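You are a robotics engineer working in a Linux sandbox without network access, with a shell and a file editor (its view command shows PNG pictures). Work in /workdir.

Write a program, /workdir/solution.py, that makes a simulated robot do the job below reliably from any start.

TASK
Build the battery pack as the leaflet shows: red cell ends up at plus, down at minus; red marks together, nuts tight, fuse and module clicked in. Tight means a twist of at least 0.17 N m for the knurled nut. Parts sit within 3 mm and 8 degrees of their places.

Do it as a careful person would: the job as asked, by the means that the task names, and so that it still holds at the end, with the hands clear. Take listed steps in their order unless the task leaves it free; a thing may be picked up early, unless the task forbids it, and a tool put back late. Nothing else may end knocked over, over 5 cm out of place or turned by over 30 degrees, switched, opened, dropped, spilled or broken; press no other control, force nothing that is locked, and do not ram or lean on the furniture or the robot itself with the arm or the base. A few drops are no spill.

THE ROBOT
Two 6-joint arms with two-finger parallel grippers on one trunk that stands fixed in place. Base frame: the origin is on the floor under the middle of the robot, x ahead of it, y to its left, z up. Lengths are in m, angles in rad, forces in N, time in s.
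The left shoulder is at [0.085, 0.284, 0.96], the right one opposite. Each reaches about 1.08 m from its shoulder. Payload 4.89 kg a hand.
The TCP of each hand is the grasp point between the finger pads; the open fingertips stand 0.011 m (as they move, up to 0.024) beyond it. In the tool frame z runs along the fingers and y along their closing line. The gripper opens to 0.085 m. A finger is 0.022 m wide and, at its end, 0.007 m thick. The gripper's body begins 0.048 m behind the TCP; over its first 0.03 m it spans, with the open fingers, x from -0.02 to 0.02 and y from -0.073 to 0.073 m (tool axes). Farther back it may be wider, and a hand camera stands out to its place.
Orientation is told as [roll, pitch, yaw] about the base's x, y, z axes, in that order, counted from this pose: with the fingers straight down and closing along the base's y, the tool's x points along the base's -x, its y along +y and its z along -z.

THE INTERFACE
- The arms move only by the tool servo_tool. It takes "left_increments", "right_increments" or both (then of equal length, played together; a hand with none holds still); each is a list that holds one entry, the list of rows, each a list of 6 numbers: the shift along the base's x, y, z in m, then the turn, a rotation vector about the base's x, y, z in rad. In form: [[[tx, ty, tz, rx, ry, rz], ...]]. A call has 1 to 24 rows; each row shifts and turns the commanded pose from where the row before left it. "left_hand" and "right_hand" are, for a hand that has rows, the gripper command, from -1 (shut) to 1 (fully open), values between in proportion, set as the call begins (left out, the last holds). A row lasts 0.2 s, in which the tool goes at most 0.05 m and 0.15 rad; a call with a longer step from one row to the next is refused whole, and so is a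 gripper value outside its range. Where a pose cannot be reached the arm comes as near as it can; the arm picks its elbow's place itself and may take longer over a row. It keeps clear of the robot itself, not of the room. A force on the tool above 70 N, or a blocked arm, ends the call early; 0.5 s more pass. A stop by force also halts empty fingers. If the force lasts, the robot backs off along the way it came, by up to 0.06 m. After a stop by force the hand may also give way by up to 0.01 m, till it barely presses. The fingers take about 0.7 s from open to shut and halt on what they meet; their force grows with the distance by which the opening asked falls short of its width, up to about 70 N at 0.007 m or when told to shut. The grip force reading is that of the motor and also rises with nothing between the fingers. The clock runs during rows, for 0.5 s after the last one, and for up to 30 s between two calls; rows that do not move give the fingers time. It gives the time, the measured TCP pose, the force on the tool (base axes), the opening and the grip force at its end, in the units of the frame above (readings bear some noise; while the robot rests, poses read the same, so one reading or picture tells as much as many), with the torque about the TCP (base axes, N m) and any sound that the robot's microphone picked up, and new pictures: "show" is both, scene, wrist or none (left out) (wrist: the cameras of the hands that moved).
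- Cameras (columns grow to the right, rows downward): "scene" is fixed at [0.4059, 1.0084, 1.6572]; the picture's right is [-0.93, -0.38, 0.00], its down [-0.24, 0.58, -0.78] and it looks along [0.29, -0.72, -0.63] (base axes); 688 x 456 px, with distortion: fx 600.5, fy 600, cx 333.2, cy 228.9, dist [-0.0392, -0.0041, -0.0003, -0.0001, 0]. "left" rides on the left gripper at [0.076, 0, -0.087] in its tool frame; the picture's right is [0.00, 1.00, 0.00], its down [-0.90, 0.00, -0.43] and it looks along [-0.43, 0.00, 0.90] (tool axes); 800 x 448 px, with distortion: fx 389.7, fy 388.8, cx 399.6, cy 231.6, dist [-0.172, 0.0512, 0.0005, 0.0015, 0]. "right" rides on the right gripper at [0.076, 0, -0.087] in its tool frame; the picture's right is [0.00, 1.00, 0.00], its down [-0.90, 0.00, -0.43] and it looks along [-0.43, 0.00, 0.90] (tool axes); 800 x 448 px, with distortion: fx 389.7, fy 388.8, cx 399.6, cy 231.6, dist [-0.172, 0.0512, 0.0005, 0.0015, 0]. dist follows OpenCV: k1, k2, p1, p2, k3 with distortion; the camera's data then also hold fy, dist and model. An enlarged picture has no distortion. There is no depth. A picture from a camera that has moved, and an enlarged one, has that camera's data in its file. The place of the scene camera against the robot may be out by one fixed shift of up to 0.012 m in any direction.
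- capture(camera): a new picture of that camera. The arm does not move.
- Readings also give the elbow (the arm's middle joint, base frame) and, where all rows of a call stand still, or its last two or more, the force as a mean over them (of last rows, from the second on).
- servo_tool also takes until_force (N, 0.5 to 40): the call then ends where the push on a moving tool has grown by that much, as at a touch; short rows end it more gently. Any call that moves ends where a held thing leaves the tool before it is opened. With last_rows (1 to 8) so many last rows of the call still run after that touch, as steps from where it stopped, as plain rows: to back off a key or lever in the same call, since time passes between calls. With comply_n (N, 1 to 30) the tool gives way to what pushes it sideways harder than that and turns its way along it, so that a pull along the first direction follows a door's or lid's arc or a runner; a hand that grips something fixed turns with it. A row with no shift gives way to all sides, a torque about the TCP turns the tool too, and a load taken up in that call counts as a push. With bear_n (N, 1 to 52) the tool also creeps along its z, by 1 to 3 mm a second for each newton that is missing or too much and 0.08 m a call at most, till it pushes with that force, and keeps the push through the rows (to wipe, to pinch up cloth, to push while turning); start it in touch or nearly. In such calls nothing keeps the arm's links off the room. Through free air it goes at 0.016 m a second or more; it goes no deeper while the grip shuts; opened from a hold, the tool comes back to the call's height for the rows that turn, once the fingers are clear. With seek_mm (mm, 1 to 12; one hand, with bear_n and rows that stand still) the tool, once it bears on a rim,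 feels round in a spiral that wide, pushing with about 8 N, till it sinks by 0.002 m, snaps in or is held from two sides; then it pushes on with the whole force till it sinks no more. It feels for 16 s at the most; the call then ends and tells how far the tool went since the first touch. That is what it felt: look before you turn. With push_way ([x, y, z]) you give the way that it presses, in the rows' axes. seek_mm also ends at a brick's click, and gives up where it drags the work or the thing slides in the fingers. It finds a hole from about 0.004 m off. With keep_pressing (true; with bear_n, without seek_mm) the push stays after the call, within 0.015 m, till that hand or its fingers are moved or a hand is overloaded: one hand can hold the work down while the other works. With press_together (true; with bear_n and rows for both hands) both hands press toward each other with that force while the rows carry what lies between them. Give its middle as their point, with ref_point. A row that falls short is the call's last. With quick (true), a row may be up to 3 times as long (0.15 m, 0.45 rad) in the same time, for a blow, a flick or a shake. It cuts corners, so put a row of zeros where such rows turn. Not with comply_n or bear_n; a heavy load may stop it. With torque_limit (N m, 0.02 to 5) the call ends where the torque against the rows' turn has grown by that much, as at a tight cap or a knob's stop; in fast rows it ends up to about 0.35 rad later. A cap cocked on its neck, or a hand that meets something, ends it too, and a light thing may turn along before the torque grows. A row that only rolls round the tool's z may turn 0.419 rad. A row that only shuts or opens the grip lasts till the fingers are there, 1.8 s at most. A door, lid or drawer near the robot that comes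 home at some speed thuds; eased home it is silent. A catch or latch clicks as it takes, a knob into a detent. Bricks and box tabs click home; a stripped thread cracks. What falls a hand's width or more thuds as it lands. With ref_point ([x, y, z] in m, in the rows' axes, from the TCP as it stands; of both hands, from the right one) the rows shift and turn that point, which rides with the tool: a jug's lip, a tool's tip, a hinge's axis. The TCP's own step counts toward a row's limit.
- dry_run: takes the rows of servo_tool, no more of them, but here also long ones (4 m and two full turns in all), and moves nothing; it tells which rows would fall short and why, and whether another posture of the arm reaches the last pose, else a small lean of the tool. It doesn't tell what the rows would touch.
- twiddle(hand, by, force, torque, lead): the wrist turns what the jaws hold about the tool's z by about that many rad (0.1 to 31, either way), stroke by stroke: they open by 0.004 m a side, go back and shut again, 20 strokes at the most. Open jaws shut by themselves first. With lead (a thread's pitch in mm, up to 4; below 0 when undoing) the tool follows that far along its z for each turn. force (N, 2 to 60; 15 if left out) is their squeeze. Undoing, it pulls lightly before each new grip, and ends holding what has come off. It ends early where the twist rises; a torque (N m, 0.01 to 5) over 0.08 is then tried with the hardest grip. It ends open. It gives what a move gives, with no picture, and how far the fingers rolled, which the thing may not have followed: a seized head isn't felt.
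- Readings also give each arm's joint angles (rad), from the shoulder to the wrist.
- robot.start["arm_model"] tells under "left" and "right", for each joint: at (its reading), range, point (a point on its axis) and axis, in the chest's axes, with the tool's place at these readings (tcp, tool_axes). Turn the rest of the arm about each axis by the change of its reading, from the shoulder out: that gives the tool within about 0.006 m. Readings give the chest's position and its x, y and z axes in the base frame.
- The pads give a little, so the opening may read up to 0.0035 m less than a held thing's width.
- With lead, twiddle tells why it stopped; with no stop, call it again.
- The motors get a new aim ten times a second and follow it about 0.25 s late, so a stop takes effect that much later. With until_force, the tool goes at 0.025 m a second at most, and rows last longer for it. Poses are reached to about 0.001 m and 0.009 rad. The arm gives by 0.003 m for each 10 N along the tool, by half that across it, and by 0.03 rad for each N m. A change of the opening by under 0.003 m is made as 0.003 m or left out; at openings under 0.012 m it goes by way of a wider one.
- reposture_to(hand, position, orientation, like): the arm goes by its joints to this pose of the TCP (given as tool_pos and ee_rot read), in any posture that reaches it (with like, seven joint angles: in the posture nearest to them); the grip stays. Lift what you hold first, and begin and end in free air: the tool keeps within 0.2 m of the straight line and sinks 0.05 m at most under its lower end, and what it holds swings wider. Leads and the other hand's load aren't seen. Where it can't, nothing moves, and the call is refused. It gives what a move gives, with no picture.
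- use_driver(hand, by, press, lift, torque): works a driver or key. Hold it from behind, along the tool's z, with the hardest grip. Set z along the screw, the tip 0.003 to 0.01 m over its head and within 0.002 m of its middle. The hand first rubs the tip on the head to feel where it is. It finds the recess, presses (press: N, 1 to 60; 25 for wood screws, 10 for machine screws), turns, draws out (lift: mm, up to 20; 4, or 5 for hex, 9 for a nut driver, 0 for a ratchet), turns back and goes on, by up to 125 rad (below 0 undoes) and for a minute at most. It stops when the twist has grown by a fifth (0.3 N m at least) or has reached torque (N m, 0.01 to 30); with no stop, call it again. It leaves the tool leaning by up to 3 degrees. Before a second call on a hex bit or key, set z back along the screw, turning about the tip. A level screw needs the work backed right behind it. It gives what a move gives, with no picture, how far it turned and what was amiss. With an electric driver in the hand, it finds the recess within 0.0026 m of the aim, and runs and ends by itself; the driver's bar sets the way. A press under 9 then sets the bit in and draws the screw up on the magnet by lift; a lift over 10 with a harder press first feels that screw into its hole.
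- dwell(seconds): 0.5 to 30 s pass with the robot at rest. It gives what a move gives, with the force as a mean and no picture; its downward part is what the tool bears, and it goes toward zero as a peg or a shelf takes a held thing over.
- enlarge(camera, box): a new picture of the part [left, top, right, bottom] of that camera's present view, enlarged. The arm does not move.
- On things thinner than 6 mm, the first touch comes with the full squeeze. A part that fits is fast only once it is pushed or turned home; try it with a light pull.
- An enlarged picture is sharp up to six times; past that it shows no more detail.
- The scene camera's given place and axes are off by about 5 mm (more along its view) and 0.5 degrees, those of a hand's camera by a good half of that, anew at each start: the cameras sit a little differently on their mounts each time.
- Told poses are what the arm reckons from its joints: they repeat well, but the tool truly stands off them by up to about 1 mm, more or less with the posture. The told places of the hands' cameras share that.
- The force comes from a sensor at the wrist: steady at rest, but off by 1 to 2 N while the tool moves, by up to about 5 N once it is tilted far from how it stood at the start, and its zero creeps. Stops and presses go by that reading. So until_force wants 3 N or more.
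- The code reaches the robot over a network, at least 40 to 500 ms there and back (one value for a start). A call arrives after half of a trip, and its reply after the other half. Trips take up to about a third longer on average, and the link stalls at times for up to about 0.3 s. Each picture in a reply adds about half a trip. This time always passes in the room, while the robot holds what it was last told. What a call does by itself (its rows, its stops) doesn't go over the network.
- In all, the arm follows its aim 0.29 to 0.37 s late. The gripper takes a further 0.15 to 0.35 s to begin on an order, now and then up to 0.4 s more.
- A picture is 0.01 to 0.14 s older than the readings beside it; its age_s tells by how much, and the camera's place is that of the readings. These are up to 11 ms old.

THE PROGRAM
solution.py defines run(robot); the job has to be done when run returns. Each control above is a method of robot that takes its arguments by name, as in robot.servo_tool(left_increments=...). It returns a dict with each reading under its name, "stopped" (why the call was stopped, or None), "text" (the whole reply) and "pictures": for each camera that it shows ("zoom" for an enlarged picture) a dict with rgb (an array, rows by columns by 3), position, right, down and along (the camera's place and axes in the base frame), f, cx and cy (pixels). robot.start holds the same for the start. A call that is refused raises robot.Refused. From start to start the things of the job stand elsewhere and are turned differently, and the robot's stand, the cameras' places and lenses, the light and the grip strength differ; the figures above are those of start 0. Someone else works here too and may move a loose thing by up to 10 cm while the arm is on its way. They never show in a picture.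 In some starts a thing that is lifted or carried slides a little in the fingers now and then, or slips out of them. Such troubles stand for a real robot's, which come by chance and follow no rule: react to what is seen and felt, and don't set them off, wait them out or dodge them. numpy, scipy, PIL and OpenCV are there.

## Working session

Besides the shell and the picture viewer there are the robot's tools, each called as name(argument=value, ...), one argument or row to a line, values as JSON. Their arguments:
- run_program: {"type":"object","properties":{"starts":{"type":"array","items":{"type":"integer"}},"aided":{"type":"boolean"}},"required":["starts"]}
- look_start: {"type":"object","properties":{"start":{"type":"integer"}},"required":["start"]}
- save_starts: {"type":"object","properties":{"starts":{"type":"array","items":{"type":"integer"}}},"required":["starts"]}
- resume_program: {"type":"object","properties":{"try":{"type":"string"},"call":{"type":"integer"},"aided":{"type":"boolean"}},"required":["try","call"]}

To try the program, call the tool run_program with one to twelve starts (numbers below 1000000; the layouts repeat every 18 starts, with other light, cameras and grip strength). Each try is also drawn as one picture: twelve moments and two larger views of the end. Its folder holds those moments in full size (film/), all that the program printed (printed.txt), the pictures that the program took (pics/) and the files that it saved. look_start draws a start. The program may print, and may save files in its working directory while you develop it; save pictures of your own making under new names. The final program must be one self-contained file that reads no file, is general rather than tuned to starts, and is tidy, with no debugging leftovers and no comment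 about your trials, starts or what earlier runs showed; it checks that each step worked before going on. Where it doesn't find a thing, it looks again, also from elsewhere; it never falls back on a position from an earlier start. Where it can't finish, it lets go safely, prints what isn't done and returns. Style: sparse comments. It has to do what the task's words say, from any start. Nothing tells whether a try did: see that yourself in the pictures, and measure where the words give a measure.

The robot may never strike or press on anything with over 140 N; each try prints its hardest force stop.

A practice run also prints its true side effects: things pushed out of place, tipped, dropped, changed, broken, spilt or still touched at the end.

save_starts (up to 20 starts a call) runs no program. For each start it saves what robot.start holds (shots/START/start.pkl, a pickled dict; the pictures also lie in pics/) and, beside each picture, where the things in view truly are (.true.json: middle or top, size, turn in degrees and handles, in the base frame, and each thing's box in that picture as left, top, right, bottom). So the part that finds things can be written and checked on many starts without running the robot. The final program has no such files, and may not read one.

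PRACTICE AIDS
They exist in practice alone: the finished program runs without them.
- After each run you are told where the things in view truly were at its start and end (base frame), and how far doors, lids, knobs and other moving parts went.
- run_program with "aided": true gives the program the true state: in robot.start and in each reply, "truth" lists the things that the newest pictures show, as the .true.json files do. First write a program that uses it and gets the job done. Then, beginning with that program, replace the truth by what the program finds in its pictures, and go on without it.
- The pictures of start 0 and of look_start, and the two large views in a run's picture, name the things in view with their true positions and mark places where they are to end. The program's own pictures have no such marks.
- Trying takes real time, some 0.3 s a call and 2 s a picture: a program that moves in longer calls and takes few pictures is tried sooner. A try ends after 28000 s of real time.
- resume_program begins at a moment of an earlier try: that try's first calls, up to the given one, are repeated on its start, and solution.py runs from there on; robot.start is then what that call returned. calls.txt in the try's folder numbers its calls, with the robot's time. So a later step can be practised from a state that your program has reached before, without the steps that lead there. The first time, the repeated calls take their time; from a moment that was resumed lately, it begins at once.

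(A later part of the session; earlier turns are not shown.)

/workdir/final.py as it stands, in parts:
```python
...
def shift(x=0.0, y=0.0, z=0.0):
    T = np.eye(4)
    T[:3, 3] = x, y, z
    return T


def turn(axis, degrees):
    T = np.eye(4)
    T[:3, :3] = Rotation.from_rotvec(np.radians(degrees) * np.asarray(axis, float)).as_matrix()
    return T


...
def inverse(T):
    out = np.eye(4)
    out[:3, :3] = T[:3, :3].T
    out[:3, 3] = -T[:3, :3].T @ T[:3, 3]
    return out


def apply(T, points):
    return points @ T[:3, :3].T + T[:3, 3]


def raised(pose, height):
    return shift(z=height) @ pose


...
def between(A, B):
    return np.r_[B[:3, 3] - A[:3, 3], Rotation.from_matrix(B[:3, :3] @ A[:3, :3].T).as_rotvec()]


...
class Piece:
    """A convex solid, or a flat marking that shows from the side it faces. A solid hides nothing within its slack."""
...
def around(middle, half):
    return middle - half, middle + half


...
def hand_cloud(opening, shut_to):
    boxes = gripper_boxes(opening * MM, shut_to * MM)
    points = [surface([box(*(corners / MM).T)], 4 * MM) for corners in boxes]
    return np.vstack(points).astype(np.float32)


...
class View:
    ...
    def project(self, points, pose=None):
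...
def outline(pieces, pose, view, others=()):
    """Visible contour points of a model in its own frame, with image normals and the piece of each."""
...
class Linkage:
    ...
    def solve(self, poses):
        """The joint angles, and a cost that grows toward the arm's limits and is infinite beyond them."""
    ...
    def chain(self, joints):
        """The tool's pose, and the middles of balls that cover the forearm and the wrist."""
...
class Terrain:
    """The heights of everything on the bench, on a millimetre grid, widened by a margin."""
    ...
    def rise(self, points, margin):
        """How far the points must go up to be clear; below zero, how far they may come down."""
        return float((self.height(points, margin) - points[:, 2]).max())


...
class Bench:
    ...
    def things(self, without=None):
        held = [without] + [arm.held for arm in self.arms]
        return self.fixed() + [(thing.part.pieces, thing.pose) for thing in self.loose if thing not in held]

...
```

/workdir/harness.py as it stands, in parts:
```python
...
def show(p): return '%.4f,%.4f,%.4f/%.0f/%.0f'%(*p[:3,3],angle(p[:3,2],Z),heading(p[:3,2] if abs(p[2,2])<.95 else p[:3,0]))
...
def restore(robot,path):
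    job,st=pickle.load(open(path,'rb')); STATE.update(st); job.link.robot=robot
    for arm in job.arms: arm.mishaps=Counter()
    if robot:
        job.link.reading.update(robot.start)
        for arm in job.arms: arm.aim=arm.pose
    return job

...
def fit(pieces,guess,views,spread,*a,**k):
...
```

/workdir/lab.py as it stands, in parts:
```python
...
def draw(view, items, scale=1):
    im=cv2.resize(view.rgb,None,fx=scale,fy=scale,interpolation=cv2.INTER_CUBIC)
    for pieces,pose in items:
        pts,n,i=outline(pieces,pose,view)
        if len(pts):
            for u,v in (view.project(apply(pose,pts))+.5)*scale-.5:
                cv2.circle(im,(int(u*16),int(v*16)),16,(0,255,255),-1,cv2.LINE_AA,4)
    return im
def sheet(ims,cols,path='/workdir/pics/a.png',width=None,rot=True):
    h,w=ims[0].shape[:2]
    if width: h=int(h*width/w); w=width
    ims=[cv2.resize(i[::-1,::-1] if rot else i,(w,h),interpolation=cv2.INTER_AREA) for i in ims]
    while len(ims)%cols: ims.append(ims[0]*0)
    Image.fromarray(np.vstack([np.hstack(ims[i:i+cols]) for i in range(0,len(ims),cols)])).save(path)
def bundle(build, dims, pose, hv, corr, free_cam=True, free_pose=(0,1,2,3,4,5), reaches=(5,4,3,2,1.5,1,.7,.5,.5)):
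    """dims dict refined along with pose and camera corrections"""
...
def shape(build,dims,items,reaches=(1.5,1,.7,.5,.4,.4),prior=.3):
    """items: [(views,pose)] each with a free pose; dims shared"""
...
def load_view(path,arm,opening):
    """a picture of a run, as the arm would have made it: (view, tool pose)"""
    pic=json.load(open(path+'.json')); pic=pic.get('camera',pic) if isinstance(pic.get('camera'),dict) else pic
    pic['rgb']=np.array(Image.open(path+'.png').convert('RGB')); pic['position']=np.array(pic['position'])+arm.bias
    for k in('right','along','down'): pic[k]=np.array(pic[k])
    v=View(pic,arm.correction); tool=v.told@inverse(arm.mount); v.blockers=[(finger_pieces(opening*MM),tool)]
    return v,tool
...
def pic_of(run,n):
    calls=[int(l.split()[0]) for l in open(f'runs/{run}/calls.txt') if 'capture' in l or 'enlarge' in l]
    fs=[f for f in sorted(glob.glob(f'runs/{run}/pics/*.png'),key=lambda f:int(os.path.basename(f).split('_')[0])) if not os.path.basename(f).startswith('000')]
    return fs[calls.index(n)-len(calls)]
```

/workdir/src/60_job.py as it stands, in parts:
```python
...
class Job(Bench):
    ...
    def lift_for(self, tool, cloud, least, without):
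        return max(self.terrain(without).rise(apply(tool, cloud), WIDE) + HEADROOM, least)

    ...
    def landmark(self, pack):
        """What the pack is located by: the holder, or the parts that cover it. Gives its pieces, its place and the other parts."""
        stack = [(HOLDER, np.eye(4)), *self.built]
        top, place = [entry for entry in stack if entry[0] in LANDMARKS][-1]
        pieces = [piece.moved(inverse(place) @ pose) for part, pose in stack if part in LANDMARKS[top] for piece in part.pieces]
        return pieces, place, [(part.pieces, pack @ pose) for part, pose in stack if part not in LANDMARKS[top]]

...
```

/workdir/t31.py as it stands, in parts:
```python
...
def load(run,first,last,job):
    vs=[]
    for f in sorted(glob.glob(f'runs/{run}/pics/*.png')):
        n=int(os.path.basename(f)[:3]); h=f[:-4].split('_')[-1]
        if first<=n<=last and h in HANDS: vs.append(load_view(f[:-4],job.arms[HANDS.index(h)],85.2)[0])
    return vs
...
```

```bash
cd /workdir && cat src/38_reach.py; cat dev.sh; cat exp1.py; cat t47.py; cat harness.py
```

```text
# ---------------------------------------------------------------- reach and clearance

UPPER_ARM, FOREARM, WRIST_SIDE, WRIST_DROP, HAND_LENGTH = 0.425, 0.392, 0.134, 0.1, 0.242
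JOINT_RANGE = np.array([[-2.967, -1.658, 0.035, -1.152, -2.967, -3.054], [2.967, 1.955, 2.862, 4.765, 2.967, 3.054]])
LINK_RADIUS, ROLL_END, NEAR_FOREARM = 0.058, 2.8, 0.85
BALL = np.array([unit(np.array(way, float)) for way in itertools.product((-1, 0, 1), repeat=3) if any(way)])


def pointing(position, yaw=0, lean=0):
    return shift(*position) @ turn(Z, yaw) @ turn(Y, 180 - lean)


def dot(a, b):
    return (a * b).sum(-1)


class Linkage:
    """The kinematics of one arm, elbow up. Takes stacks of poses and of joint angles."""

    def __init__(self, name):
        self.name = name
        self.side = 1 if name == 'left' else -1
        self.bias = np.zeros(3)

    @property
    def base(self):
        return np.array([0.06, 0.42 * self.side, 0.96]) + self.bias

    @staticmethod
    def plane(swing):
        cos, sin = np.cos(swing), np.sin(swing)
        return np.stack([cos, sin, 0 * cos], -1), np.stack([-sin, cos, 0 * cos], -1)

    def solve(self, poses):
        """The joint angles, and a cost that grows toward the arm's limits and is infinite beyond them."""
        way = poses[..., :3, 2]
        wrist = poses[..., :3, 3] - HAND_LENGTH * way - self.base
        swing = np.arctan2(wrist[..., 1], wrist[..., 0])
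        swing = swing + self.side * np.arcsin(WRIST_SIDE / np.maximum(np.hypot(wrist[..., 0], wrist[..., 1]), WRIST_SIDE))
        ahead, aside = self.plane(swing)
        bend = np.arcsin(np.clip(self.side * dot(way, aside), -1, 1))
        pitch = np.arctan2(-dot(way, ahead), -way[..., 2])
        link = np.cos(pitch)[..., None] * ahead - np.sin(pitch)[..., None] * Z
        end = wrist - WRIST_DROP * link
        span = np.linalg.norm(np.stack([dot(end, ahead), end[..., 2]]), axis=0)
        elbow = np.arccos(np.clip((span ** 2 - UPPER_ARM ** 2 - FOREARM ** 2) / (2 * UPPER_ARM * FOREARM), -1, 1))
        shoulder = np.arctan2(dot(end, ahead), end[..., 2]) - np.arctan2(FOREARM * np.sin(elbow), UPPER_ARM + FOREARM * np.cos(elbow))
        roll = np.arctan2(self.side * dot(np.cross(link, poses[..., :3, 0]), way), -dot(link, poses[..., :3, 0]))
        joints = np.stack([-self.side * swing, shoulder, elbow, shoulder + elbow - pitch, bend + np.pi / 2, roll], -1)
        slack = UPPER_ARM + FOREARM - span
        room = np.minimum(joints - JOINT_RANGE[0], JOINT_RANGE[1] - joints)[..., [0, 1, 3, 4, 5]].min(-1)
        good = (slack > 0.003) & (room > 0.06) & (np.abs(bend) < 1.3)
        cost = 0.008 / np.maximum(slack, 1e-3) + 0.04 / np.maximum(room, 1e-3) + 0.02 * roll ** 2 + 40 * np.maximum(bend - NEAR_FOREARM, 0)
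        return joints, np.where(good, cost, np.inf)

    def chain(self, joints):
        """The tool's pose, and the middles of balls that cover the forearm and the wrist."""
        swing, shoulder, elbow, wrist, bend, roll = np.moveaxis(joints[..., None], -2, 0)
        ahead, aside = self.plane(-self.side * swing[..., 0])
        pitch = shoulder + elbow - wrist
        start = self.base + UPPER_ARM * (np.sin(shoulder) * ahead + np.cos(shoulder) * Z)
        end = start + FOREARM * (np.sin(shoulder + elbow) * ahead + np.cos(shoulder + elbow) * Z)
        link = np.cos(pitch) * ahead - np.sin(pitch) * Z
        way = -np.sin(bend) * (np.sin(pitch) * ahead + np.cos(pitch) * Z) - self.side * np.cos(bend) * aside
        corner = end - self.side * WRIST_SIDE * aside
        hub = corner + WRIST_DROP * link
        x = -np.cos(roll) * link + self.side * np.sin(roll) * np.cross(way, link)
        poses = np.tile(np.eye(4), (*joints.shape[:-1], 1, 1))
        poses[..., :3, :] = np.stack([x, np.cross(way, x), way, hub + HAND_LENGTH * way], -1)
        balls = [end + share * (start - end) for share in (0, 0.25, 0.5)] + [(end + corner) / 2, corner, hub, hub + 0.05 * way]
        return poses, np.stack(balls, -2)

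    def within_reach(self, pose, strain=1.0, steps=60):
        for _ in range(steps):
            if self.solve(pose)[1] < strain:
                break
            pose = shift(*0.006 * unit((self.base - pose[:3, 3]) * [1, 1, 0])) @ pose
        return pose


def skin(balls):
    return (balls[..., None, :] + LINK_RADIUS * BALL).reshape(-1, 3)


ROOM = [box((BENCH[0][0], 400), (-800, 800), (-60, TABLE)), box(*BOARD, (TABLE, MAT)), box((BENCH[0][1], 400), (-800, 800), (TABLE, 300)),
        box((BENCH[0][0], 400), (640, 800), (TABLE, 300)), box((BENCH[0][0], 400), (-800, -700), (TABLE, 300))]
UNSEEN = [box(*BENCH, (TABLE, 60))]
TIGHT, ROOMY, WIDE = 1, 3, 14


class Terrain:
    """The heights of everything on the bench, on a millimetre grid, widened by a margin."""

    def __init__(self, pack, things):
        self.corner = pack[:2, 3] - (0.35, 0.75)
        heights = np.full((700, 1500), pack[2, 3] - 0.1, np.float32)
        solids = [apply(pose, piece.points) for pieces, pose in [(ROOM, pack), *things] for piece in pieces if piece.planes is not None]
        for points in sorted(solids, key=lambda points: points[:, 2].max()):
            spots = np.rint((points[:, :2] - self.corner)[:, ::-1] / MM * 16).astype(np.int32)
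            cv2.fillConvexPoly(heights, cv2.convexHull(spots), float(points[:, 2].max()), shift=4)
        self.maps = {margin: cv2.dilate(heights, cv2.getStructuringElement(cv2.MORPH_ELLIPSE, (2 * margin + 1,) * 2))
                     for margin in (TIGHT, ROOMY, WIDE)}

    def height(self, points, margin):
        spots = np.clip(((points[..., :2] - self.corner) / MM + 0.5).astype(int), 0, (699, 1499))
        return self.maps[margin][spots[..., 0], spots[..., 1]]

    def rise(self, points, margin):
        """How far the points must go up to be clear; below zero, how far they may come down."""
        return float((self.height(points, margin) - points[:, 2]).max())
#!/bin/bash
# dev.sh CKPATH UPTO : solution.py that goes on from a checkpoint
cat > /workdir/solution.py <<F
import sys; sys.path.insert(0,'/workdir')
from harness import *
def run(robot):
    job=restore(robot,'/workdir/runs/$1'); STATE['record']=True; $3
    try:
        for seat in seats(job.plus_columns)[len(job.built):$2]:
            job.achieve(seat); checkpoint(job)
    except Trouble as e: note('TROUBLE',e)
    finally: timing()
F
cd /workdir && python3 -c "import harness"
import sys; sys.path.insert(0,'/workdir')
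from harness import *
def setup(robot):
    job=restore(robot,'/workdir/runs/043_start122/ck324.pkl'); STATE['record']=False
    g=job.lying(GUARD)
    g[0].pose=shift(1.0389,-.0164,.7515)@turn(Z,135)@turn(Y,90)
    g[1].pose=shift(.8437,-.2522,.7515)@turn(Z,-1)@turn(Y,90)
    return job,g
def snap(arm,name,pts=None):
    pts=apply(arm.pose,np.array(grid_of((-.015,.015),(-.048,.048),(0,.02)))) if pts is None else pts
    v=arm.look_at(pts); cv2.imwrite(name+'.png',v.rgb[::-1,::-1,::-1])
def state(arm,label):
    note(label,'z',round(arm.pose[2,3]*1000,1),'aim',round(arm.aim[2,3]*1000,1),'open',arm.opening,'tip',round((arm.pose[2,3]+arm.pose[2,2]*fingertip(arm.opening*MM))*1000,1),'grip',arm.read('grasp_force'),arm.read('force'),arm.read('torque')*100)
def run(robot):
    job,g=setup(robot); arm=job.arms[1]; thing=g[1]
    tool=pointing(thing.pose[:3,3]+(0,0,.07),0+90)
    if not np.isfinite(arm.solve(tool)[1]): tool=pointing(thing.pose[:3,3]+(0,0,.07),-90)
    tool=shift(0,-.025,0)@tool
    job.go(arm,tool); job.confirm(thing,arm.look()); note(show(thing.pose))
    yaw=heading(thing.pose[:3,2])
    tool=shift(*thing.pose[:2,3]+(0,-.025),tool[2,3])@turn(Z,(yaw+90)%180-90)@shift(*-tool[:3,3])@tool
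    arm.line(tool,.01,76); state(arm,'above')
    low=tool.copy(); low[2,3]=.75+fingertip(.076)
    arm.line(raised(low,.008)); arm.feel(raised(low,-.005),4,.002); state(arm,'touch')
    arm.play([arm.aim]*3); state(arm,'rest'); snap(arm,'e0')
    for k,w in enumerate((73,70,67,64,61)):
        arm.play([arm.aim]*3,w); state(arm,f'to {w}'); snap(arm,f'e{k+1}')
    arm.line(raised(arm.pose,.02)); state(arm,'lifted'); snap(arm,'e6')
from lab import *
run=sys.argv[1]; ims=[]
for n in sys.argv[2:]:
    im=np.array(Image.open(pic_of(run,int(n))).convert('RGB')); ims.append(im)
sheet(ims,2,width=800)
"""dev only: loads src, gives note/show, checkpoints"""
import glob, pickle, copyreg, time, sys, os, traceback
import numpy as np
for f in sorted(glob.glob('/workdir/src/[0-9]*.py')): exec(compile(open(f).read(), f, 'exec'))
np.set_printoptions(precision=1,suppress=True,linewidth=250)
Piece.slack=.0005
STATE={'calls':0,'t':0,'pics':0}
def fmt(x):
    if isinstance(x,(float,np.floating)): return f'{x:.2f}'
    if isinstance(x,(list,tuple)): return '('+' '.join(map(fmt,x))+')'
    return str(x)
def note(*a):
    line=' '.join([f"[{STATE['calls']} {STATE['t']:.0f}s]",*map(fmt,a)])
    if '/runs/' in os.getcwd() or 'workdir' not in os.getcwd():
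        with open('notes.txt','a') as f: f.write(line+'\n')
    else: print(line,flush=True)
def heading(v): return np.degrees(np.arctan2(v[1],v[0]))
def show(p): return '%.4f,%.4f,%.4f/%.0f/%.0f'%(*p[:3,3],angle(p[:3,2],Z),heading(p[:3,2] if abs(p[2,2])<.95 else p[:3,0]))
PARTS={p.name:p for p in KIT}
def part_named(n): return PARTS[n]
copyreg.pickle(Part,lambda p:(part_named,(p.name,)))
_call=Link.call
def call(self,control,**kw):
    r=_call(self,control,**kw); STATE['calls']+=1; STATE['t']=r.get('t',STATE['t'])
    extra={k:v for k,v in r.items() if 'sound' in k or 'hear' in k}
    if extra and any(extra.values()): note('SOUND',extra)
    elif any(w in r.get('text','') for w in ('click','thud','crack','sound')): note('TEXT',odd_text(r))
    return r
Link.call=call
def checkpoint(job,label=''):
    robot,reading=job.link.robot,job.link.reading; job.link.robot=None; job.link.reading={k:v for k,v in reading.items() if k!='pictures'}
    pickle.dump((job,dict(STATE)),open(f"ck{STATE['calls']}.pkl",'wb')); job.link.robot,job.link.reading=robot,reading
    note('CHECKPOINT',label)
def restore(robot,path):
    job,st=pickle.load(open(path,'rb')); STATE.update(st); job.link.robot=robot
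    for arm in job.arms: arm.mishaps=Counter()
    if robot:
        job.link.reading.update(robot.start)
        for arm in job.arms: arm.aim=arm.pose
    return job

def _view_state(v): return {k:x for k,x in v.__dict__.items() if k not in('smooth','maps')}
def _view_set(v,d): v.__dict__.update(d); v.smooth=cv2.GaussianBlur(v.rgb.astype(np.float32),(0,0),0.8); v.maps={}
View.__getstate__=_view_state; View.__setstate__=_view_set
_fit=fit
def fit(pieces,guess,views,spread,*a,**k):
    r=_fit(pieces,guess,views,spread,*a,**k)
    caller=sys._getframe(1)
    if caller.f_code.co_name=='track': caller=sys._getframe(2)
    if caller.f_code.co_name=='edge_on': caller=sys._getframe(3)
    if caller.f_code.co_name=='<genexpr>' and sys._getframe(2).f_code.co_name=='between_pads': caller=sys._getframe(3)
    if STATE.get('record') and '/src/3' not in caller.f_code.co_filename:
        os.makedirs('fits',exist_ok=True); name=next((p.name for p in [*KIT,HOLDER] if p.pieces is pieces),'other')
        n=len(glob.glob(f"fits/{STATE['calls']:04d}_*"))
        pickle.dump((name,pieces,guess,views,spread,a,k,r),open(f"fits/{STATE['calls']:04d}_{n}_{caller.f_code.co_name}_{name}.pkl",'wb'))
    return r
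REAL={}
_call2=Link.call
def call2(self,control,**kw):
    t=time.time(); t0=STATE['t']; r=_call2(self,control,**kw); e=REAL.setdefault(control,[0,0,0]); e[0]+=1; e[1]+=time.time()-t; e[2]+=STATE['t']-t0; return r
Link.call=call2
def timing(): note('REAL',{k:[round(x) for x in v] for k,v in REAL.items()},'cpu',round(time.process_time()))

def odd_text(reply): return ' | '.join(l for l in reply['text'].splitlines() if l and not l.startswith(('left_','right_','chest','t:','stopped')))[:500]
_regard=Job.regard
def regard(self,arm,view,others=(),**k):
    try: _regard(self,arm,view,others,**k)
    finally:
        if STATE.get('zoom') and arm.held.part not in (CELL,PLATE):
            pose=arm.pose@arm.grasp; v=arm.look_at(apply(pose,arm.held.part.cloud)); os.makedirs('fits',exist_ok=True)
            pickle.dump((arm.held.part.name,arm.held.part.pieces,pose,[v],(1.5,.5,1.5,1,2,1),(1.5*MM,arm.pose[:3,:3]),{},(pose,0)),open(f"fits/{STATE['calls']:04d}_z_{arm.held.part.name}.pkl",'wb'))
Job.regard=regard

def whole(robot):
    achieve,prepare=Job.achieve,Job.prepare
    def a(job,seat): achieve(job,seat); checkpoint(job,seat.label)
    def p(job): prepare(job); checkpoint(job,'prepared')
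    Job.achieve,Job.prepare=a,p
    try: run(robot)
    finally: timing()
_persist=persist
def persist(label,attempts,step):
    def s(again):
        try: return step(again)
        except Trouble as e: note('TROUBLE',label,e); raise
    return _persist(label,attempts,s)

def inject(plan,seed):
    """drops parts on purpose on their way to the seat. plan: {seat index: (low, high) share of the way}"""
    rng=np.random.default_rng(seed); align=Job.align
    def a(job,grab,seat):
        k=len(job.built)
        if k in plan:
            low,high=plan.pop(k); arm=grab.arm; home=job.pack@seat.pose@grab.twin@inverse(arm.grasp); travel=Arm.travel
            def t(self,poses):
                if self is not arm or poses is None: return travel(self,poses)
                Arm.travel=travel
                d=np.array([np.linalg.norm((p@arm.grasp-job.pack)[:2,3]) for p in poses]); want=rng.uniform(low,high)
                n=max(int(np.argmin(np.abs(d-want))),0); self.follow(poses[:n+1]); note('INJECTED drop',seat.label,show(inverse(job.pack)@self.pose@self.grasp))
                self.set_opening(self.hold.width+10); self.set_opening(max(self.hold.width-8,0)); raise Trouble('injected')
            Arm.travel=t
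        return align(job,grab,seat)
    Job.align=a

_follow=Arm.follow
def follow(self,poses,opening=None):
    try: _follow(self,poses,opening)
    except Trouble as e:
        note('FOLLOW',len(poses),between(self.pose,poses[-1])/MM,self.joints*100,self.solve(poses[-1])[0]*100,self.read('force'),odd_text(self.link.reading)); raise
Arm.follow=follow

def lay(plan):
    """lays guards down on purpose. plan: {seat index: (x, y, yaw)} in the pack frame"""
    align=Job.align
    def a(job,grab,seat):
        k=len(job.built)
        if k in plan:
            x,y,yaw=plan.pop(k); arm=grab.arm; held=arm.pose@arm.grasp
            goal=shift(*job.pack[:3,3]+(x,y,.012))@turn(Z,yaw)@turn(Y,20)@shift(*-held[:3,3])@held; tool=goal@inverse(arm.grasp)
            job.go(arm,raised(tool,.06)); arm.feel(tool); arm.set_opening(85); arm.line(raised(arm.pose,.06)); arm.held=None
            job.loose=[t for t in job.loose if distance(t.pose,held)>.1 or t.part is not GUARD]; note('INJECTED lay'); raise Trouble('injected')
        return align(job,grab,seat)
    Job.align=a
```

```bash
cd /workdir && cat > t60.py <<'E'
from lab import *
run='048_start161'
job=restore(None,f'runs/{run}/ck595.pkl')
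print(show(job.pack))
arm=job.arms[1]
ims=[]
for n in (746,753,755,758):
    f=pic_of(run,n); print(n,f)
    v,tool=load_view(f[:-4],arm if 'right' in json.dumps(json.load(open(f[:-4]+'.json')))[:300] or True else job.arms[0],85)
    print(show(tool), tool[:3,:3].round(2).tolist())
    ims.append(v.rgb)
sheet(ims,2,width=800)
E
python3 t60.py; cat runs/048_start161/printed.txt | tail -30 | cut -c1-400
```

```text
0.7800,-0.0799,0.7780/0/0
746 runs/048_start161/pics/803_right.png
0.6366,-0.2372,0.8311/135/-15 [[-0.69, 0.26, 0.68], [0.19, 0.97, -0.18], [-0.7, 0.0, -0.71]]
753 runs/048_start161/pics/810_zoom.png
0.7658,-0.1472,0.9577/180/180 [[-1.0, 0.0, -0.0], [0.0, 1.0, 0.01], [0.0, 0.01, -1.0]]
755 runs/048_start161/pics/813_zoom.png
0.7894,-0.1367,0.9580/180/60 [[0.5, 0.87, 0.0], [0.87, -0.5, -0.0], [0.0, 0.0, -1.0]]
758 runs/048_start161/pics/816_zoom.png
0.7875,-0.1632,0.9579/180/-60 [[0.5, -0.87, -0.0], [-0.87, -0.5, -0.0], [-0.0, 0.0, -1.0]]
While putting in the cell at x 22, y -39: the right arm was stopped: stopped in row 3 (right hand): the held thing left the tool; the commanded pose is now the measured one.
While putting in the nut at y 68: the left arm was stopped: stopped in row 16 (left hand): the held thing left the tool; the commanded pose is now the measured one.
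While putting in the nut at y -68: the nut does not bite and is to be turned over.
While putting in the nut at y -68: the fingers missed the nut.
While putting in the nut at y -68: the fingers met something on the way to the nut.
While putting in the nut at y -68: the fingers met something on the way to the nut.
While putting in the nut at y -68: the fingers met something on the way to the nut.
While putting in the nut at y -68: the fingers met something on the way to the nut.
While putting in the nut at y -68: the fingers met something on the way to the nut.
While putting in the nut at y -68: the fingers met something on the way to the nut.
While putting in the nut at y -68: the fingers met something on the way to the nut.
While putting in the nut at y -68: the fingers met something on the way to the nut.
Gave up putting in the nut at y -68.
Not done: nut at y -68; fuse; module.
```

View /workdir/pics/a.png

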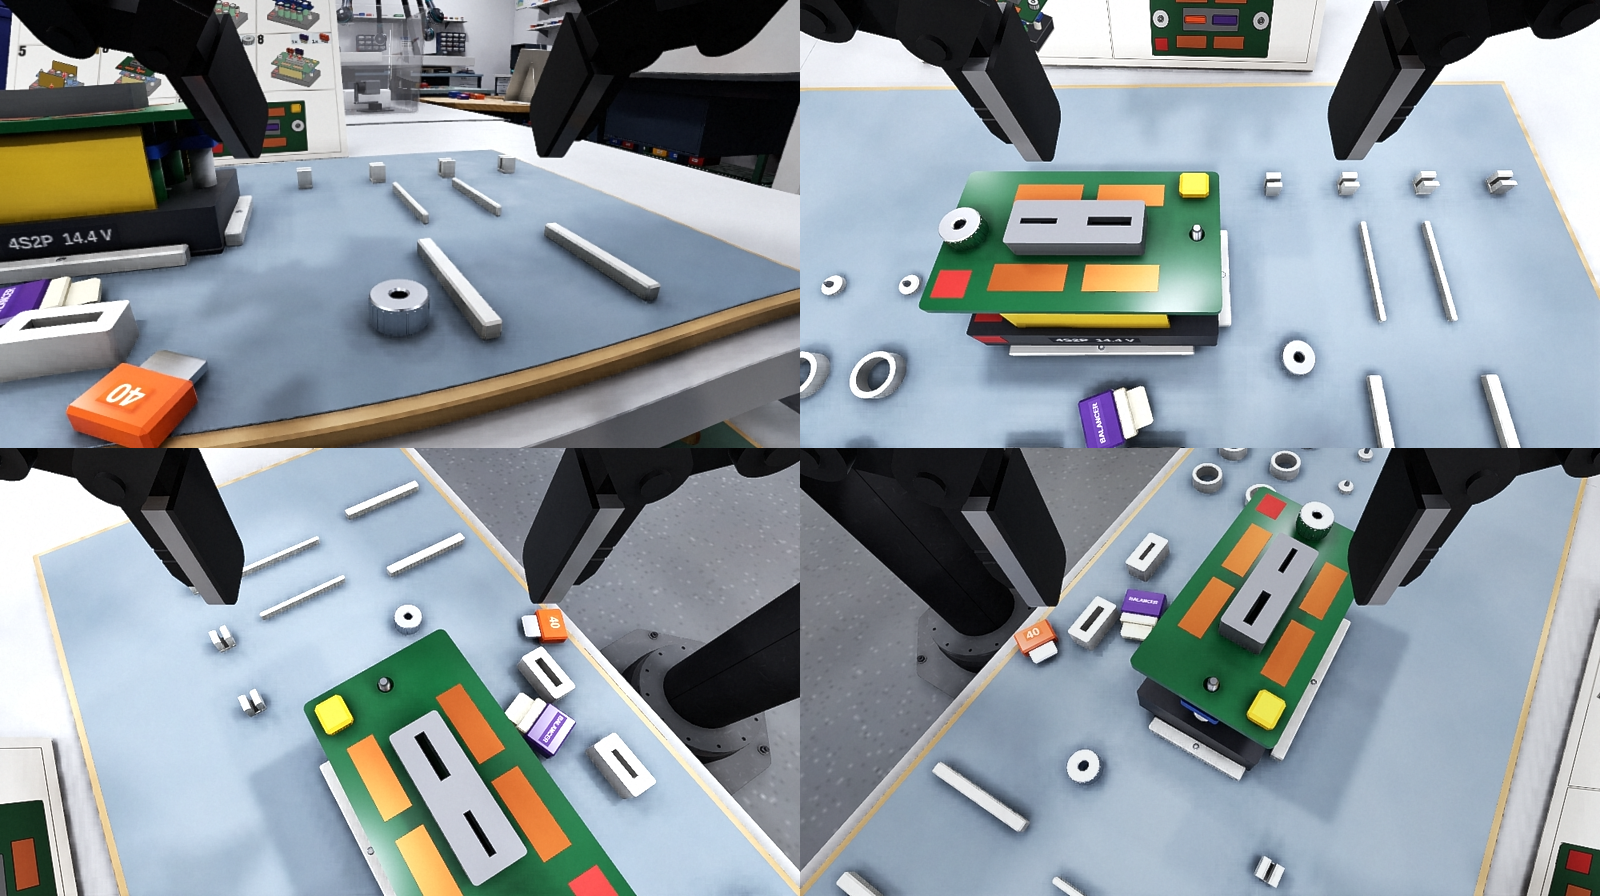

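```bash
cd /workdir && cat > t60.py <<'E'
from lab import *
run='048_start161'
job=restore(None,f'runs/{run}/ck595.pkl')
calls=[int(l.split()[0]) for l in open(f'runs/{run}/calls.txt') if 'capture' in l or 'enlarge' in l]
for n in [c for c in calls if 590<c<790]:
    f=pic_of(run,n)
    j=json.load(open(f[:-4]+'.json'))
    res=[]
    for arm in job.arms:
        v,tool=load_view(f[:-4],arm,85)
        if 'zoom' not in f and arm.name not in f: continue
        pieces,place,built=job.landmark(job.pack)
        best=None
        for g in (np.eye(4),shift(.003,0,.0035)@turn(Y,4.3)):
            pose,q=fit(pieces,job.pack@place@g,[v],(3,3,3,3,3,1),3*MM,others=built)
            if best is None or q>best[0]: best=q,pose
        cnt=len(outline(pieces,best[1],v,built)[0])
        res.append((round(best[0],2),cnt,arm.name,(between(job.pack@place,best[1])/MM).round(1)))
    print(n,os.path.basename(f),show(tool),max(res,key=lambda r:r[0]))
E
python3 t60.py
```

```text
595 648_right.png 0.7798,-0.0123,0.9111/180/-121 (0.97, 413, 'right', array([ 0.3, -0.3, -0.1, -2.4,  0.6, -4.8]))
597 650_left.png 0.7969,0.3122,0.8293/180/-103 (0.0, 0, 'left', array([0., 0., 0., 0., 0., 0.]))
603 656_left.png 0.7476,0.2708,0.8366/180/-180 (0.0, 0, 'left', array([0., 0., 0., 0., 0., 0.]))
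608 661_left.png 0.7480,0.2710,0.8255/178/180 (0.0, 0, 'left', array([0., 0., 0., 0., 0., 0.]))
610 663_left.png 0.7279,0.2713,0.8307/135/-1 (0.0, 0, 'left', array([0., 0., 0., 0., 0., 0.]))
617 670_left.png 0.6952,0.0327,0.8688/135/-120 (0.97, 361, 'left', array([ 0.5, -0.9,  0.1, -0.3, -1. , -4. ]))
622 676_left.png 0.6960,0.0332,0.8678/135/-120 (0.98, 362, 'left', array([ 0.5, -0.9,  0.2, -0.6, -1.4, -4.3]))
625 679_right.png 0.6900,0.0202,0.8340/180/-165 (0.98, 66, 'right', array([  0.1,  -0.2,   0.6,   2. , -10.2,  -0.1]))
632 686_right.png 0.7800,-0.1495,0.9105/180/-9 (0.93, 413, 'right', array([ 0.5, -0.9, -0.3, -1.3, -0.7, -5.4]))
637 691_right.png 0.7802,-0.1486,0.8683/180/-9 (0.85, 336, 'right', array([ 0.5, -0.9, -0.2, -3. , -1.4, -4.5]))
715 772_zoom.png 0.7653,-0.1468,0.9583/180/-180 (0.99, 456, 'left', array([  0.7,  -1.2,  -0.5, -11.1,   0.7,   4.2]))
717 774_zoom.png 0.7867,-0.1618,0.9584/180/-60 (1.0, 451, 'right', array([ 0.8, -0.6, -0.1, -0.3,  0.4, -0.6]))
720 777_zoom.png 0.7894,-0.1359,0.9581/180/60 (0.98, 454, 'left', array([ 1.7, -1.3, -1. , -2.2,  5.1,  4.6]))
722 779_zoom.png 0.7586,-0.1833,0.9507/165/-120 (0.99, 404, 'left', array([ 1. , -1.4, -0.8,  0.2, -8.3,  3.8]))
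725 782_left.png 0.7584,0.3212,0.9986/180/-180 (0.89, 9, 'left', array([ 0. ,  0. , -0. , -0.2, -2. , -0.2]))
727 784_left.png 0.6482,0.3208,0.9986/180/-180 (0.99, 113, 'left', array([ 0.6,  0. ,  0.6, -3.2, -0.1, -0.3]))
729 786_left.png 0.6487,0.1407,0.9986/180/-180 (0.98, 347, 'left', array([ 0.8, -0.5,  0.4, -1.8,  2.2,  1.2]))
731 788_left.png 0.7580,0.1406,0.9988/180/-180 (0.97, 405, 'left', array([ 0.8, -0.7,  0. , -3.6,  0.7, -0.4]))
733 790_left.png 0.7580,-0.0390,0.9991/180/-180 (0.96, 454, 'left', array([ 0.8, -0.5,  0.1, -3.2, -0.7,  1.4]))
735 792_left.png 0.6484,-0.0386,0.9990/180/-180 (0.98, 418, 'left', array([ 0.8, -0.6, -0. , -4.8,  1.4,  0.2]))
738 795_right.png 0.6497,-0.2198,0.9980/180/-180 (0.98, 232, 'right', array([ 0.9, -0.7, -0.2, -3.2,  2.2,  0.4]))
740 797_right.png 0.7602,-0.2199,0.9978/180/-180 (0.97, 428, 'right', array([ 1.2, -0.7, -0.4, -3.2, -0.3,  0.1]))
742 799_right.png 0.7595,-0.4000,0.9978/180/-180 (0.97, 192, 'right', array([ 0.8, -0.7, -0.6, -1.5, -1.6,  2.3]))
744 801_right.png 0.6500,-0.4001,0.9982/180/-180 (0.99, 311, 'right', array([ 1. , -0.7, -0.3, -1.6, -1.3,  2.2]))
746 803_right.png 0.6366,-0.2372,0.8311/135/-15 (0.63, 11, 'right', array([-0. ,  0. , -0.2, -0.7,  3.5,  0. ]))
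753 810_zoom.png 0.7658,-0.1472,0.9577/180/180 (0.99, 452, 'left', array([ 2.3, -0.4,  2.9, -5. , 94.9, -7.8]))
755 813_zoom.png 0.7894,-0.1367,0.9580/180/60 (0.98, 454, 'left', array([ 3.1, -0.9,  3.3, -5.5, 98.6, -8.2]))
758 816_zoom.png 0.7875,-0.1632,0.9579/180/-60 (0.98, 453, 'left', array([ 2.1, -1. ,  3.2, 10.9, 92.3, -8.5]))
760 818_zoom.png 0.7618,-0.1127,0.9503/165/120 (0.99, 359, 'left', array([  3.3,  -0.8,   3. ,  -7.9, 101.7,  -9.2]))
763 821_left.png 0.7888,0.3811,0.9984/180/-180 (0.0, 0, 'left', array([0., 0., 0., 0., 0., 0.]))
765 823_left.png 0.6781,0.3808,0.9986/180/-180 (0.0, 5, 'left', array([0., 0., 0., 0., 0., 0.]))
767 825_left.png 0.6784,0.2011,0.9990/180/-180 (0.98, 370, 'left', array([ 2.7, -0.8,  4.2, -3.3, 95.8, -7.8]))
769 827_left.png 0.7887,0.2013,0.9984/180/-180 (0.98, 252, 'left', array([ 2.7, -0.8,  3.9, -3.2, 88.4, -7. ]))
771 829_left.png 0.7883,0.0211,0.9988/180/180 (0.97, 438, 'left', array([  2.7,  -0.5,   4. ,  -3. ,  95. , -10.9]))
773 831_left.png 0.6784,0.0210,0.9987/180/180 (0.99, 316, 'left', array([ 2.6, -0.4,  3.7, -2. , 92.8, -7.1]))
776 834_right.png 0.6799,-0.1605,0.9981/180/180 (0.98, 372, 'right', array([ 2.9, -0.1,  3.8,  5.6, 93.3, -6.5]))
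778 836_right.png 0.7899,-0.1607,0.9984/180/180 (0.97, 443, 'right', array([  2.4,  -0.1,   3.7,   3.4,  96.8, -11.2]))
780 838_right.png 0.7902,-0.3405,0.9984/180/-180 (0.99, 303, 'right', array([ 2.5,  0.2,  3.6,  0.9, 97.5, -9. ]))
782 840_right.png 0.6801,-0.3405,0.9984/180/-180 (0.98, 370, 'right', array([ 2.8,  0.5,  3.5,  3.3, 95.9, -5.9]))
784 842_right.png 0.7061,-0.2225,0.8304/135/15 (0.59, 61, 'right', array([ 3. ,  0. ,  4.7, -0.3, 89.4,  0.1]))
```

```bash
cd /workdir && cat > t61.py <<'E'
from lab import *
run='048_start161'
job=restore(None,f'runs/{run}/ck595.pkl')
f=pic_of(run,746); arm=job.arms[1]
v,tool=load_view(f[:-4],arm,85); v.blockers=[]
P=job.pack@shift(.0008,-.0007,0)
tilted=job.pack@shift(.0027,-.0005,.046+.0037)@turn(Y,5.4)@shift(z=-.046)
ims=[]
for p in (None,P,tilted):
    im=draw(v,[] if p is None else [(HOLDER.pieces,p),(PLATE.pieces,p@shift(z=.046))],3)[::-1,::-1][150:900,:900]
    ims.append(im)
sheet(ims,3,rot=False,width=640)
E
python3 t61.py
```

```text
(no output)
```

View /workdir/pics/a.png

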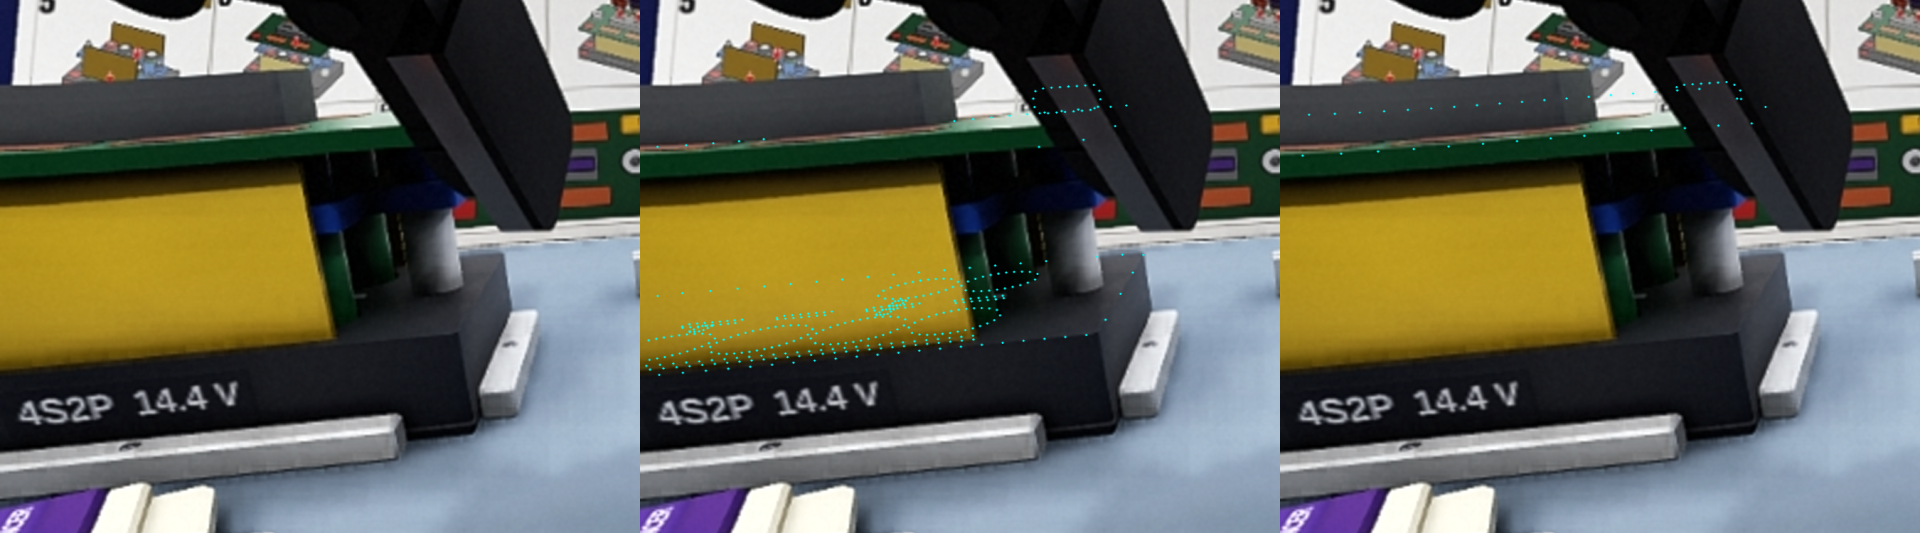

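```bash
cd /workdir && cat > t62.py <<'E'
from lab import *
run='048_start161'
job=restore(None,f'runs/{run}/ck595.pkl')
arm=job.arms[1]
v,tool=load_view(pic_of(run,746)[:-4],arm,85)
v2,goal=load_view(pic_of(run,753)[:-4],arm,85)
job.loose=[]
low=raised(tool,-.055)
start=raised(low,max(job.lift_for(low,hand_cloud(OPEN,21),0,None),.02))
print(show(start))
known=Terrain(job.pack,job.things())
a,b=arm.solve(start)[0],arm.solve(goal)[0]
for s in np.linspace(0,1,21):
    p=arm.chain(a+(b-a)*s)[0]
    pts=apply(p,hand_cloud(85,85)); loc=apply(inverse(job.pack@shift(z=.046)),pts)
    print(round(s,2),show(p),'rise',round(known.rise(pts,TIGHT)*1000,1),'plate gap',round(PLATE.pieces[0].gap(loc).min()*1000,1))
ims=[]
nut=shift(.6512,-.3793,.7615)@turn(Z,150)@turn(Y,90)
for n in (795,797):
    v,tool=load_view(pic_of(run,n)[:-4],arm,85)
    ims.append(draw(v,[(NUT.pieces,nut)]+[([Piece(p.points/MM,'any')],job.pack) for p in FITTINGS.pieces],2))
    print(show(tool),tool[:3,:3].round(2).tolist())
sheet(ims,2,width=900)
E
python3 t62.py
```

```text
0.6366,-0.2372,0.7970/135/-15
0.0 0.6366,-0.2372,0.7970/135/-15 rise -28.9 plate gap 69.0
0.05 0.6521,-0.2307,0.7943/137/-15 rise -27.4 plate gap 54.2
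0.1 0.6668,-0.2244,0.7929/140/-14 rise -27.2 plate gap 40.2
0.15 0.6808,-0.2183,0.7927/142/-14 rise -26.6 plate gap 30.7
0.2 0.6939,-0.2124,0.7937/144/-14 rise -27.4 plate gap 23.2
0.25 0.7063,-0.2067,0.7959/146/-14 rise -29.4 plate gap 15.3
0.3 0.7177,-0.2012,0.7993/148/-14 rise 38.6 plate gap 3.4
0.35 0.7281,-0.1959,0.8038/151/-14 rise 39.9 plate gap -0.9
0.4 0.7376,-0.1908,0.8096/153/-13 rise 35.9 plate gap -2.3
0.45 0.7461,-0.1859,0.8164/155/-13 rise 28.9 plate gap -2.5
0.5 0.7536,-0.1812,0.8244/157/-13 rise 20.7 plate gap -2.4
0.55 0.7600,-0.1768,0.8335/160/-13 rise 11.3 plate gap -2.4
0.6 0.7652,-0.1726,0.8436/162/176 rise 9.4 plate gap -0.8
0.65 0.7694,-0.1686,0.8547/164/177 rise -0.4 plate gap 10.8
0.7 0.7724,-0.1649,0.8668/166/177 rise -8.4 plate gap 23.4
0.75 0.7743,-0.1614,0.8799/169/178 rise -22.1 plate gap 37.1
0.8 0.7750,-0.1581,0.8938/171/178 rise -36.7 plate gap 51.7
0.85 0.7744,-0.1550,0.9086/173/179 rise -52.2 plate gap 67.2
0.9 0.7728,-0.1522,0.9242/176/179 rise -68.9 plate gap 83.6
0.95 0.7699,-0.1496,0.9406/178/180 rise -86.0 plate gap 100.8
1.0 0.7658,-0.1472,0.9577/180/180 rise -103.6 plate gap 118.1
0.6670,-0.3890,0.8155/135/149 [[-0.61, 0.5, -0.61], [0.35, 0.86, 0.36], [0.71, 0.01, -0.71]]
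0.6333,-0.3698,0.8307/135/-30 [[-0.62, 0.5, 0.61], [0.35, 0.87, -0.35], [-0.7, -0.0, -0.71]]
```

View /workdir/pics/a.png

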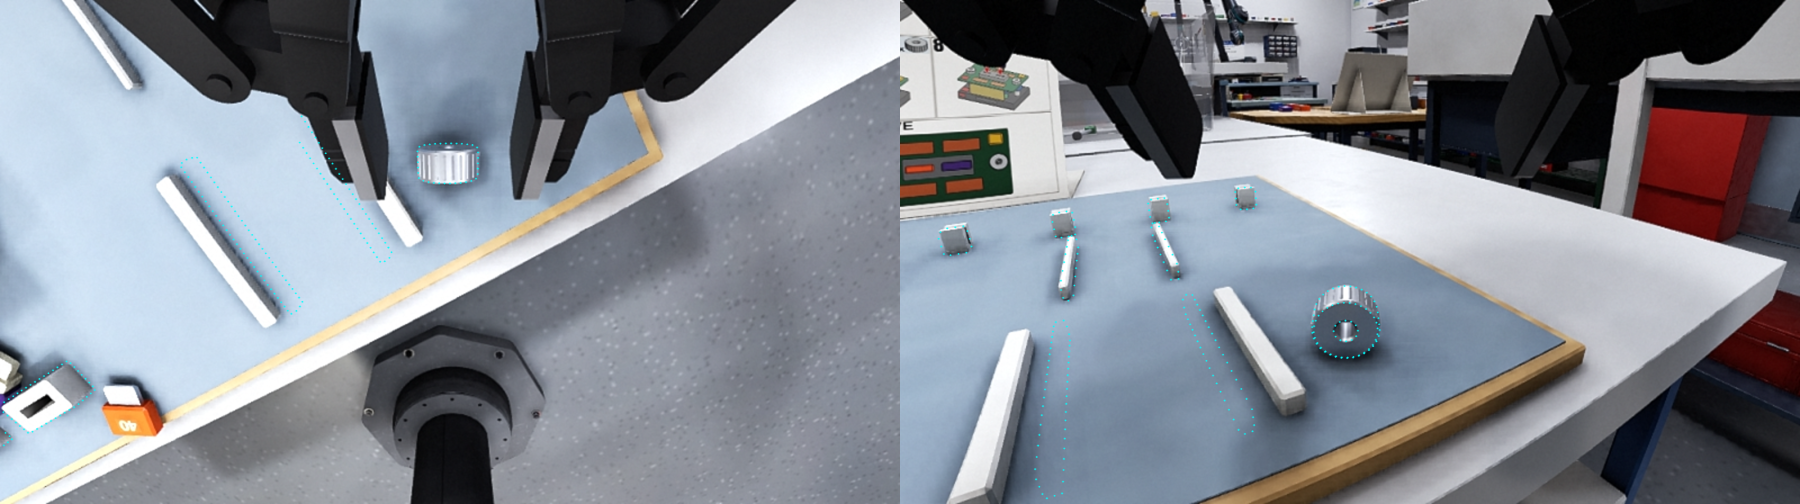

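```bash
cd /workdir && cat > t63.py <<'E'
from lab import *
run='048_start161'
job=restore(None,f'runs/{run}/ck595.pkl')
views=[]
for n in (763,765,767,769,771,773,776,778,780,782,725,727,729,731,733,735,738,740,742,744):
    f=pic_of(run,n); arm=job.arms['right' in f]
    views.append(load_view(f[:-4],arm,85)[0])
pack=job.pack@shift(.0008,-.0007,0)
def build(nx0,nx1,ny0,ny1,nw,nh,fx0,fx1,fy0,fy1,fw,fh):
    return [box((nx0,nx1),around(y,nw),(MAT,MAT+nh),'any') for y in (ny0,ny1)]+[box((fx0,fx1),around(y,fw),(MAT,MAT+fh),'any') for y in (fy0,fy1)]
dims=dict(nx0=-152,nx1=-72,ny0=-190,ny1=-270,nw=3,nh=7,fx0=-35,fx1=45,fy0=-205,fy1=-255,fw=2,fh=7)
hv=[('x',v) for v in views]
for v in views: v.told=v.pose
dims,pose,_=bundle(build,dims,pack,hv,{'x':np.eye(4)},False,(),reaches=(4,3,2,1.5,1,1))
# ortho picture
xs,ys=np.arange(-200,220,.5),np.arange(-400,400,.5)
G=np.stack(np.meshgrid(xs,ys,indexing='ij'),-1)*MM
P=apply(pack,np.concatenate([G,np.full(G.shape[:2]+(1,),(MAT+6)*MM)],-1).reshape(-1,3))
best=np.full(len(P),9.); im=np.zeros((len(P),3),np.uint8)
for v in views[:10]:
    uv=v.project(P); d=np.linalg.norm((P-v.pose[:3,3])[:,:2],axis=1)
    ok=(uv[:,0]>5)&(uv[:,0]<794)&(uv[:,1]>5)&(uv[:,1]<270)&(d<best)&(d<.3)
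    im[ok]=v.rgb[uv[ok,1].astype(int),uv[ok,0].astype(int)]; best[ok]=d[ok]
im=im.reshape(len(xs),len(ys),3).copy()
for p in FITTINGS.pieces[:-8]+FITTINGS.pieces[-4:]+build(**dims):
    q=np.c_[(p.points[:,1]/MM+400)*2,(p.points[:,0]/MM+200)*2]
    cv2.polylines(im,[cv2.convexHull(q.astype(np.int32))],True,(255,0,0),1)
Image.fromarray(im[::-1,::-1]).save('pics/a.png')
E
python3 t63.py
```

```text
median miss mm 0.187 pos [ 0.7808 -0.0806  0.778 ] rot [0.   0.   0.05] {'nx0': -151.83, 'nx1': -72.63, 'ny0': -189.45, 'ny1': -269.47, 'nw': 3.7, 'nh': 7.21, 'fx0': -34.63, 'fx1': 43.99, 'fy0': -203.51, 'fy1': -255.53, 'fw': 1.54, 'fh': 7.63}
```

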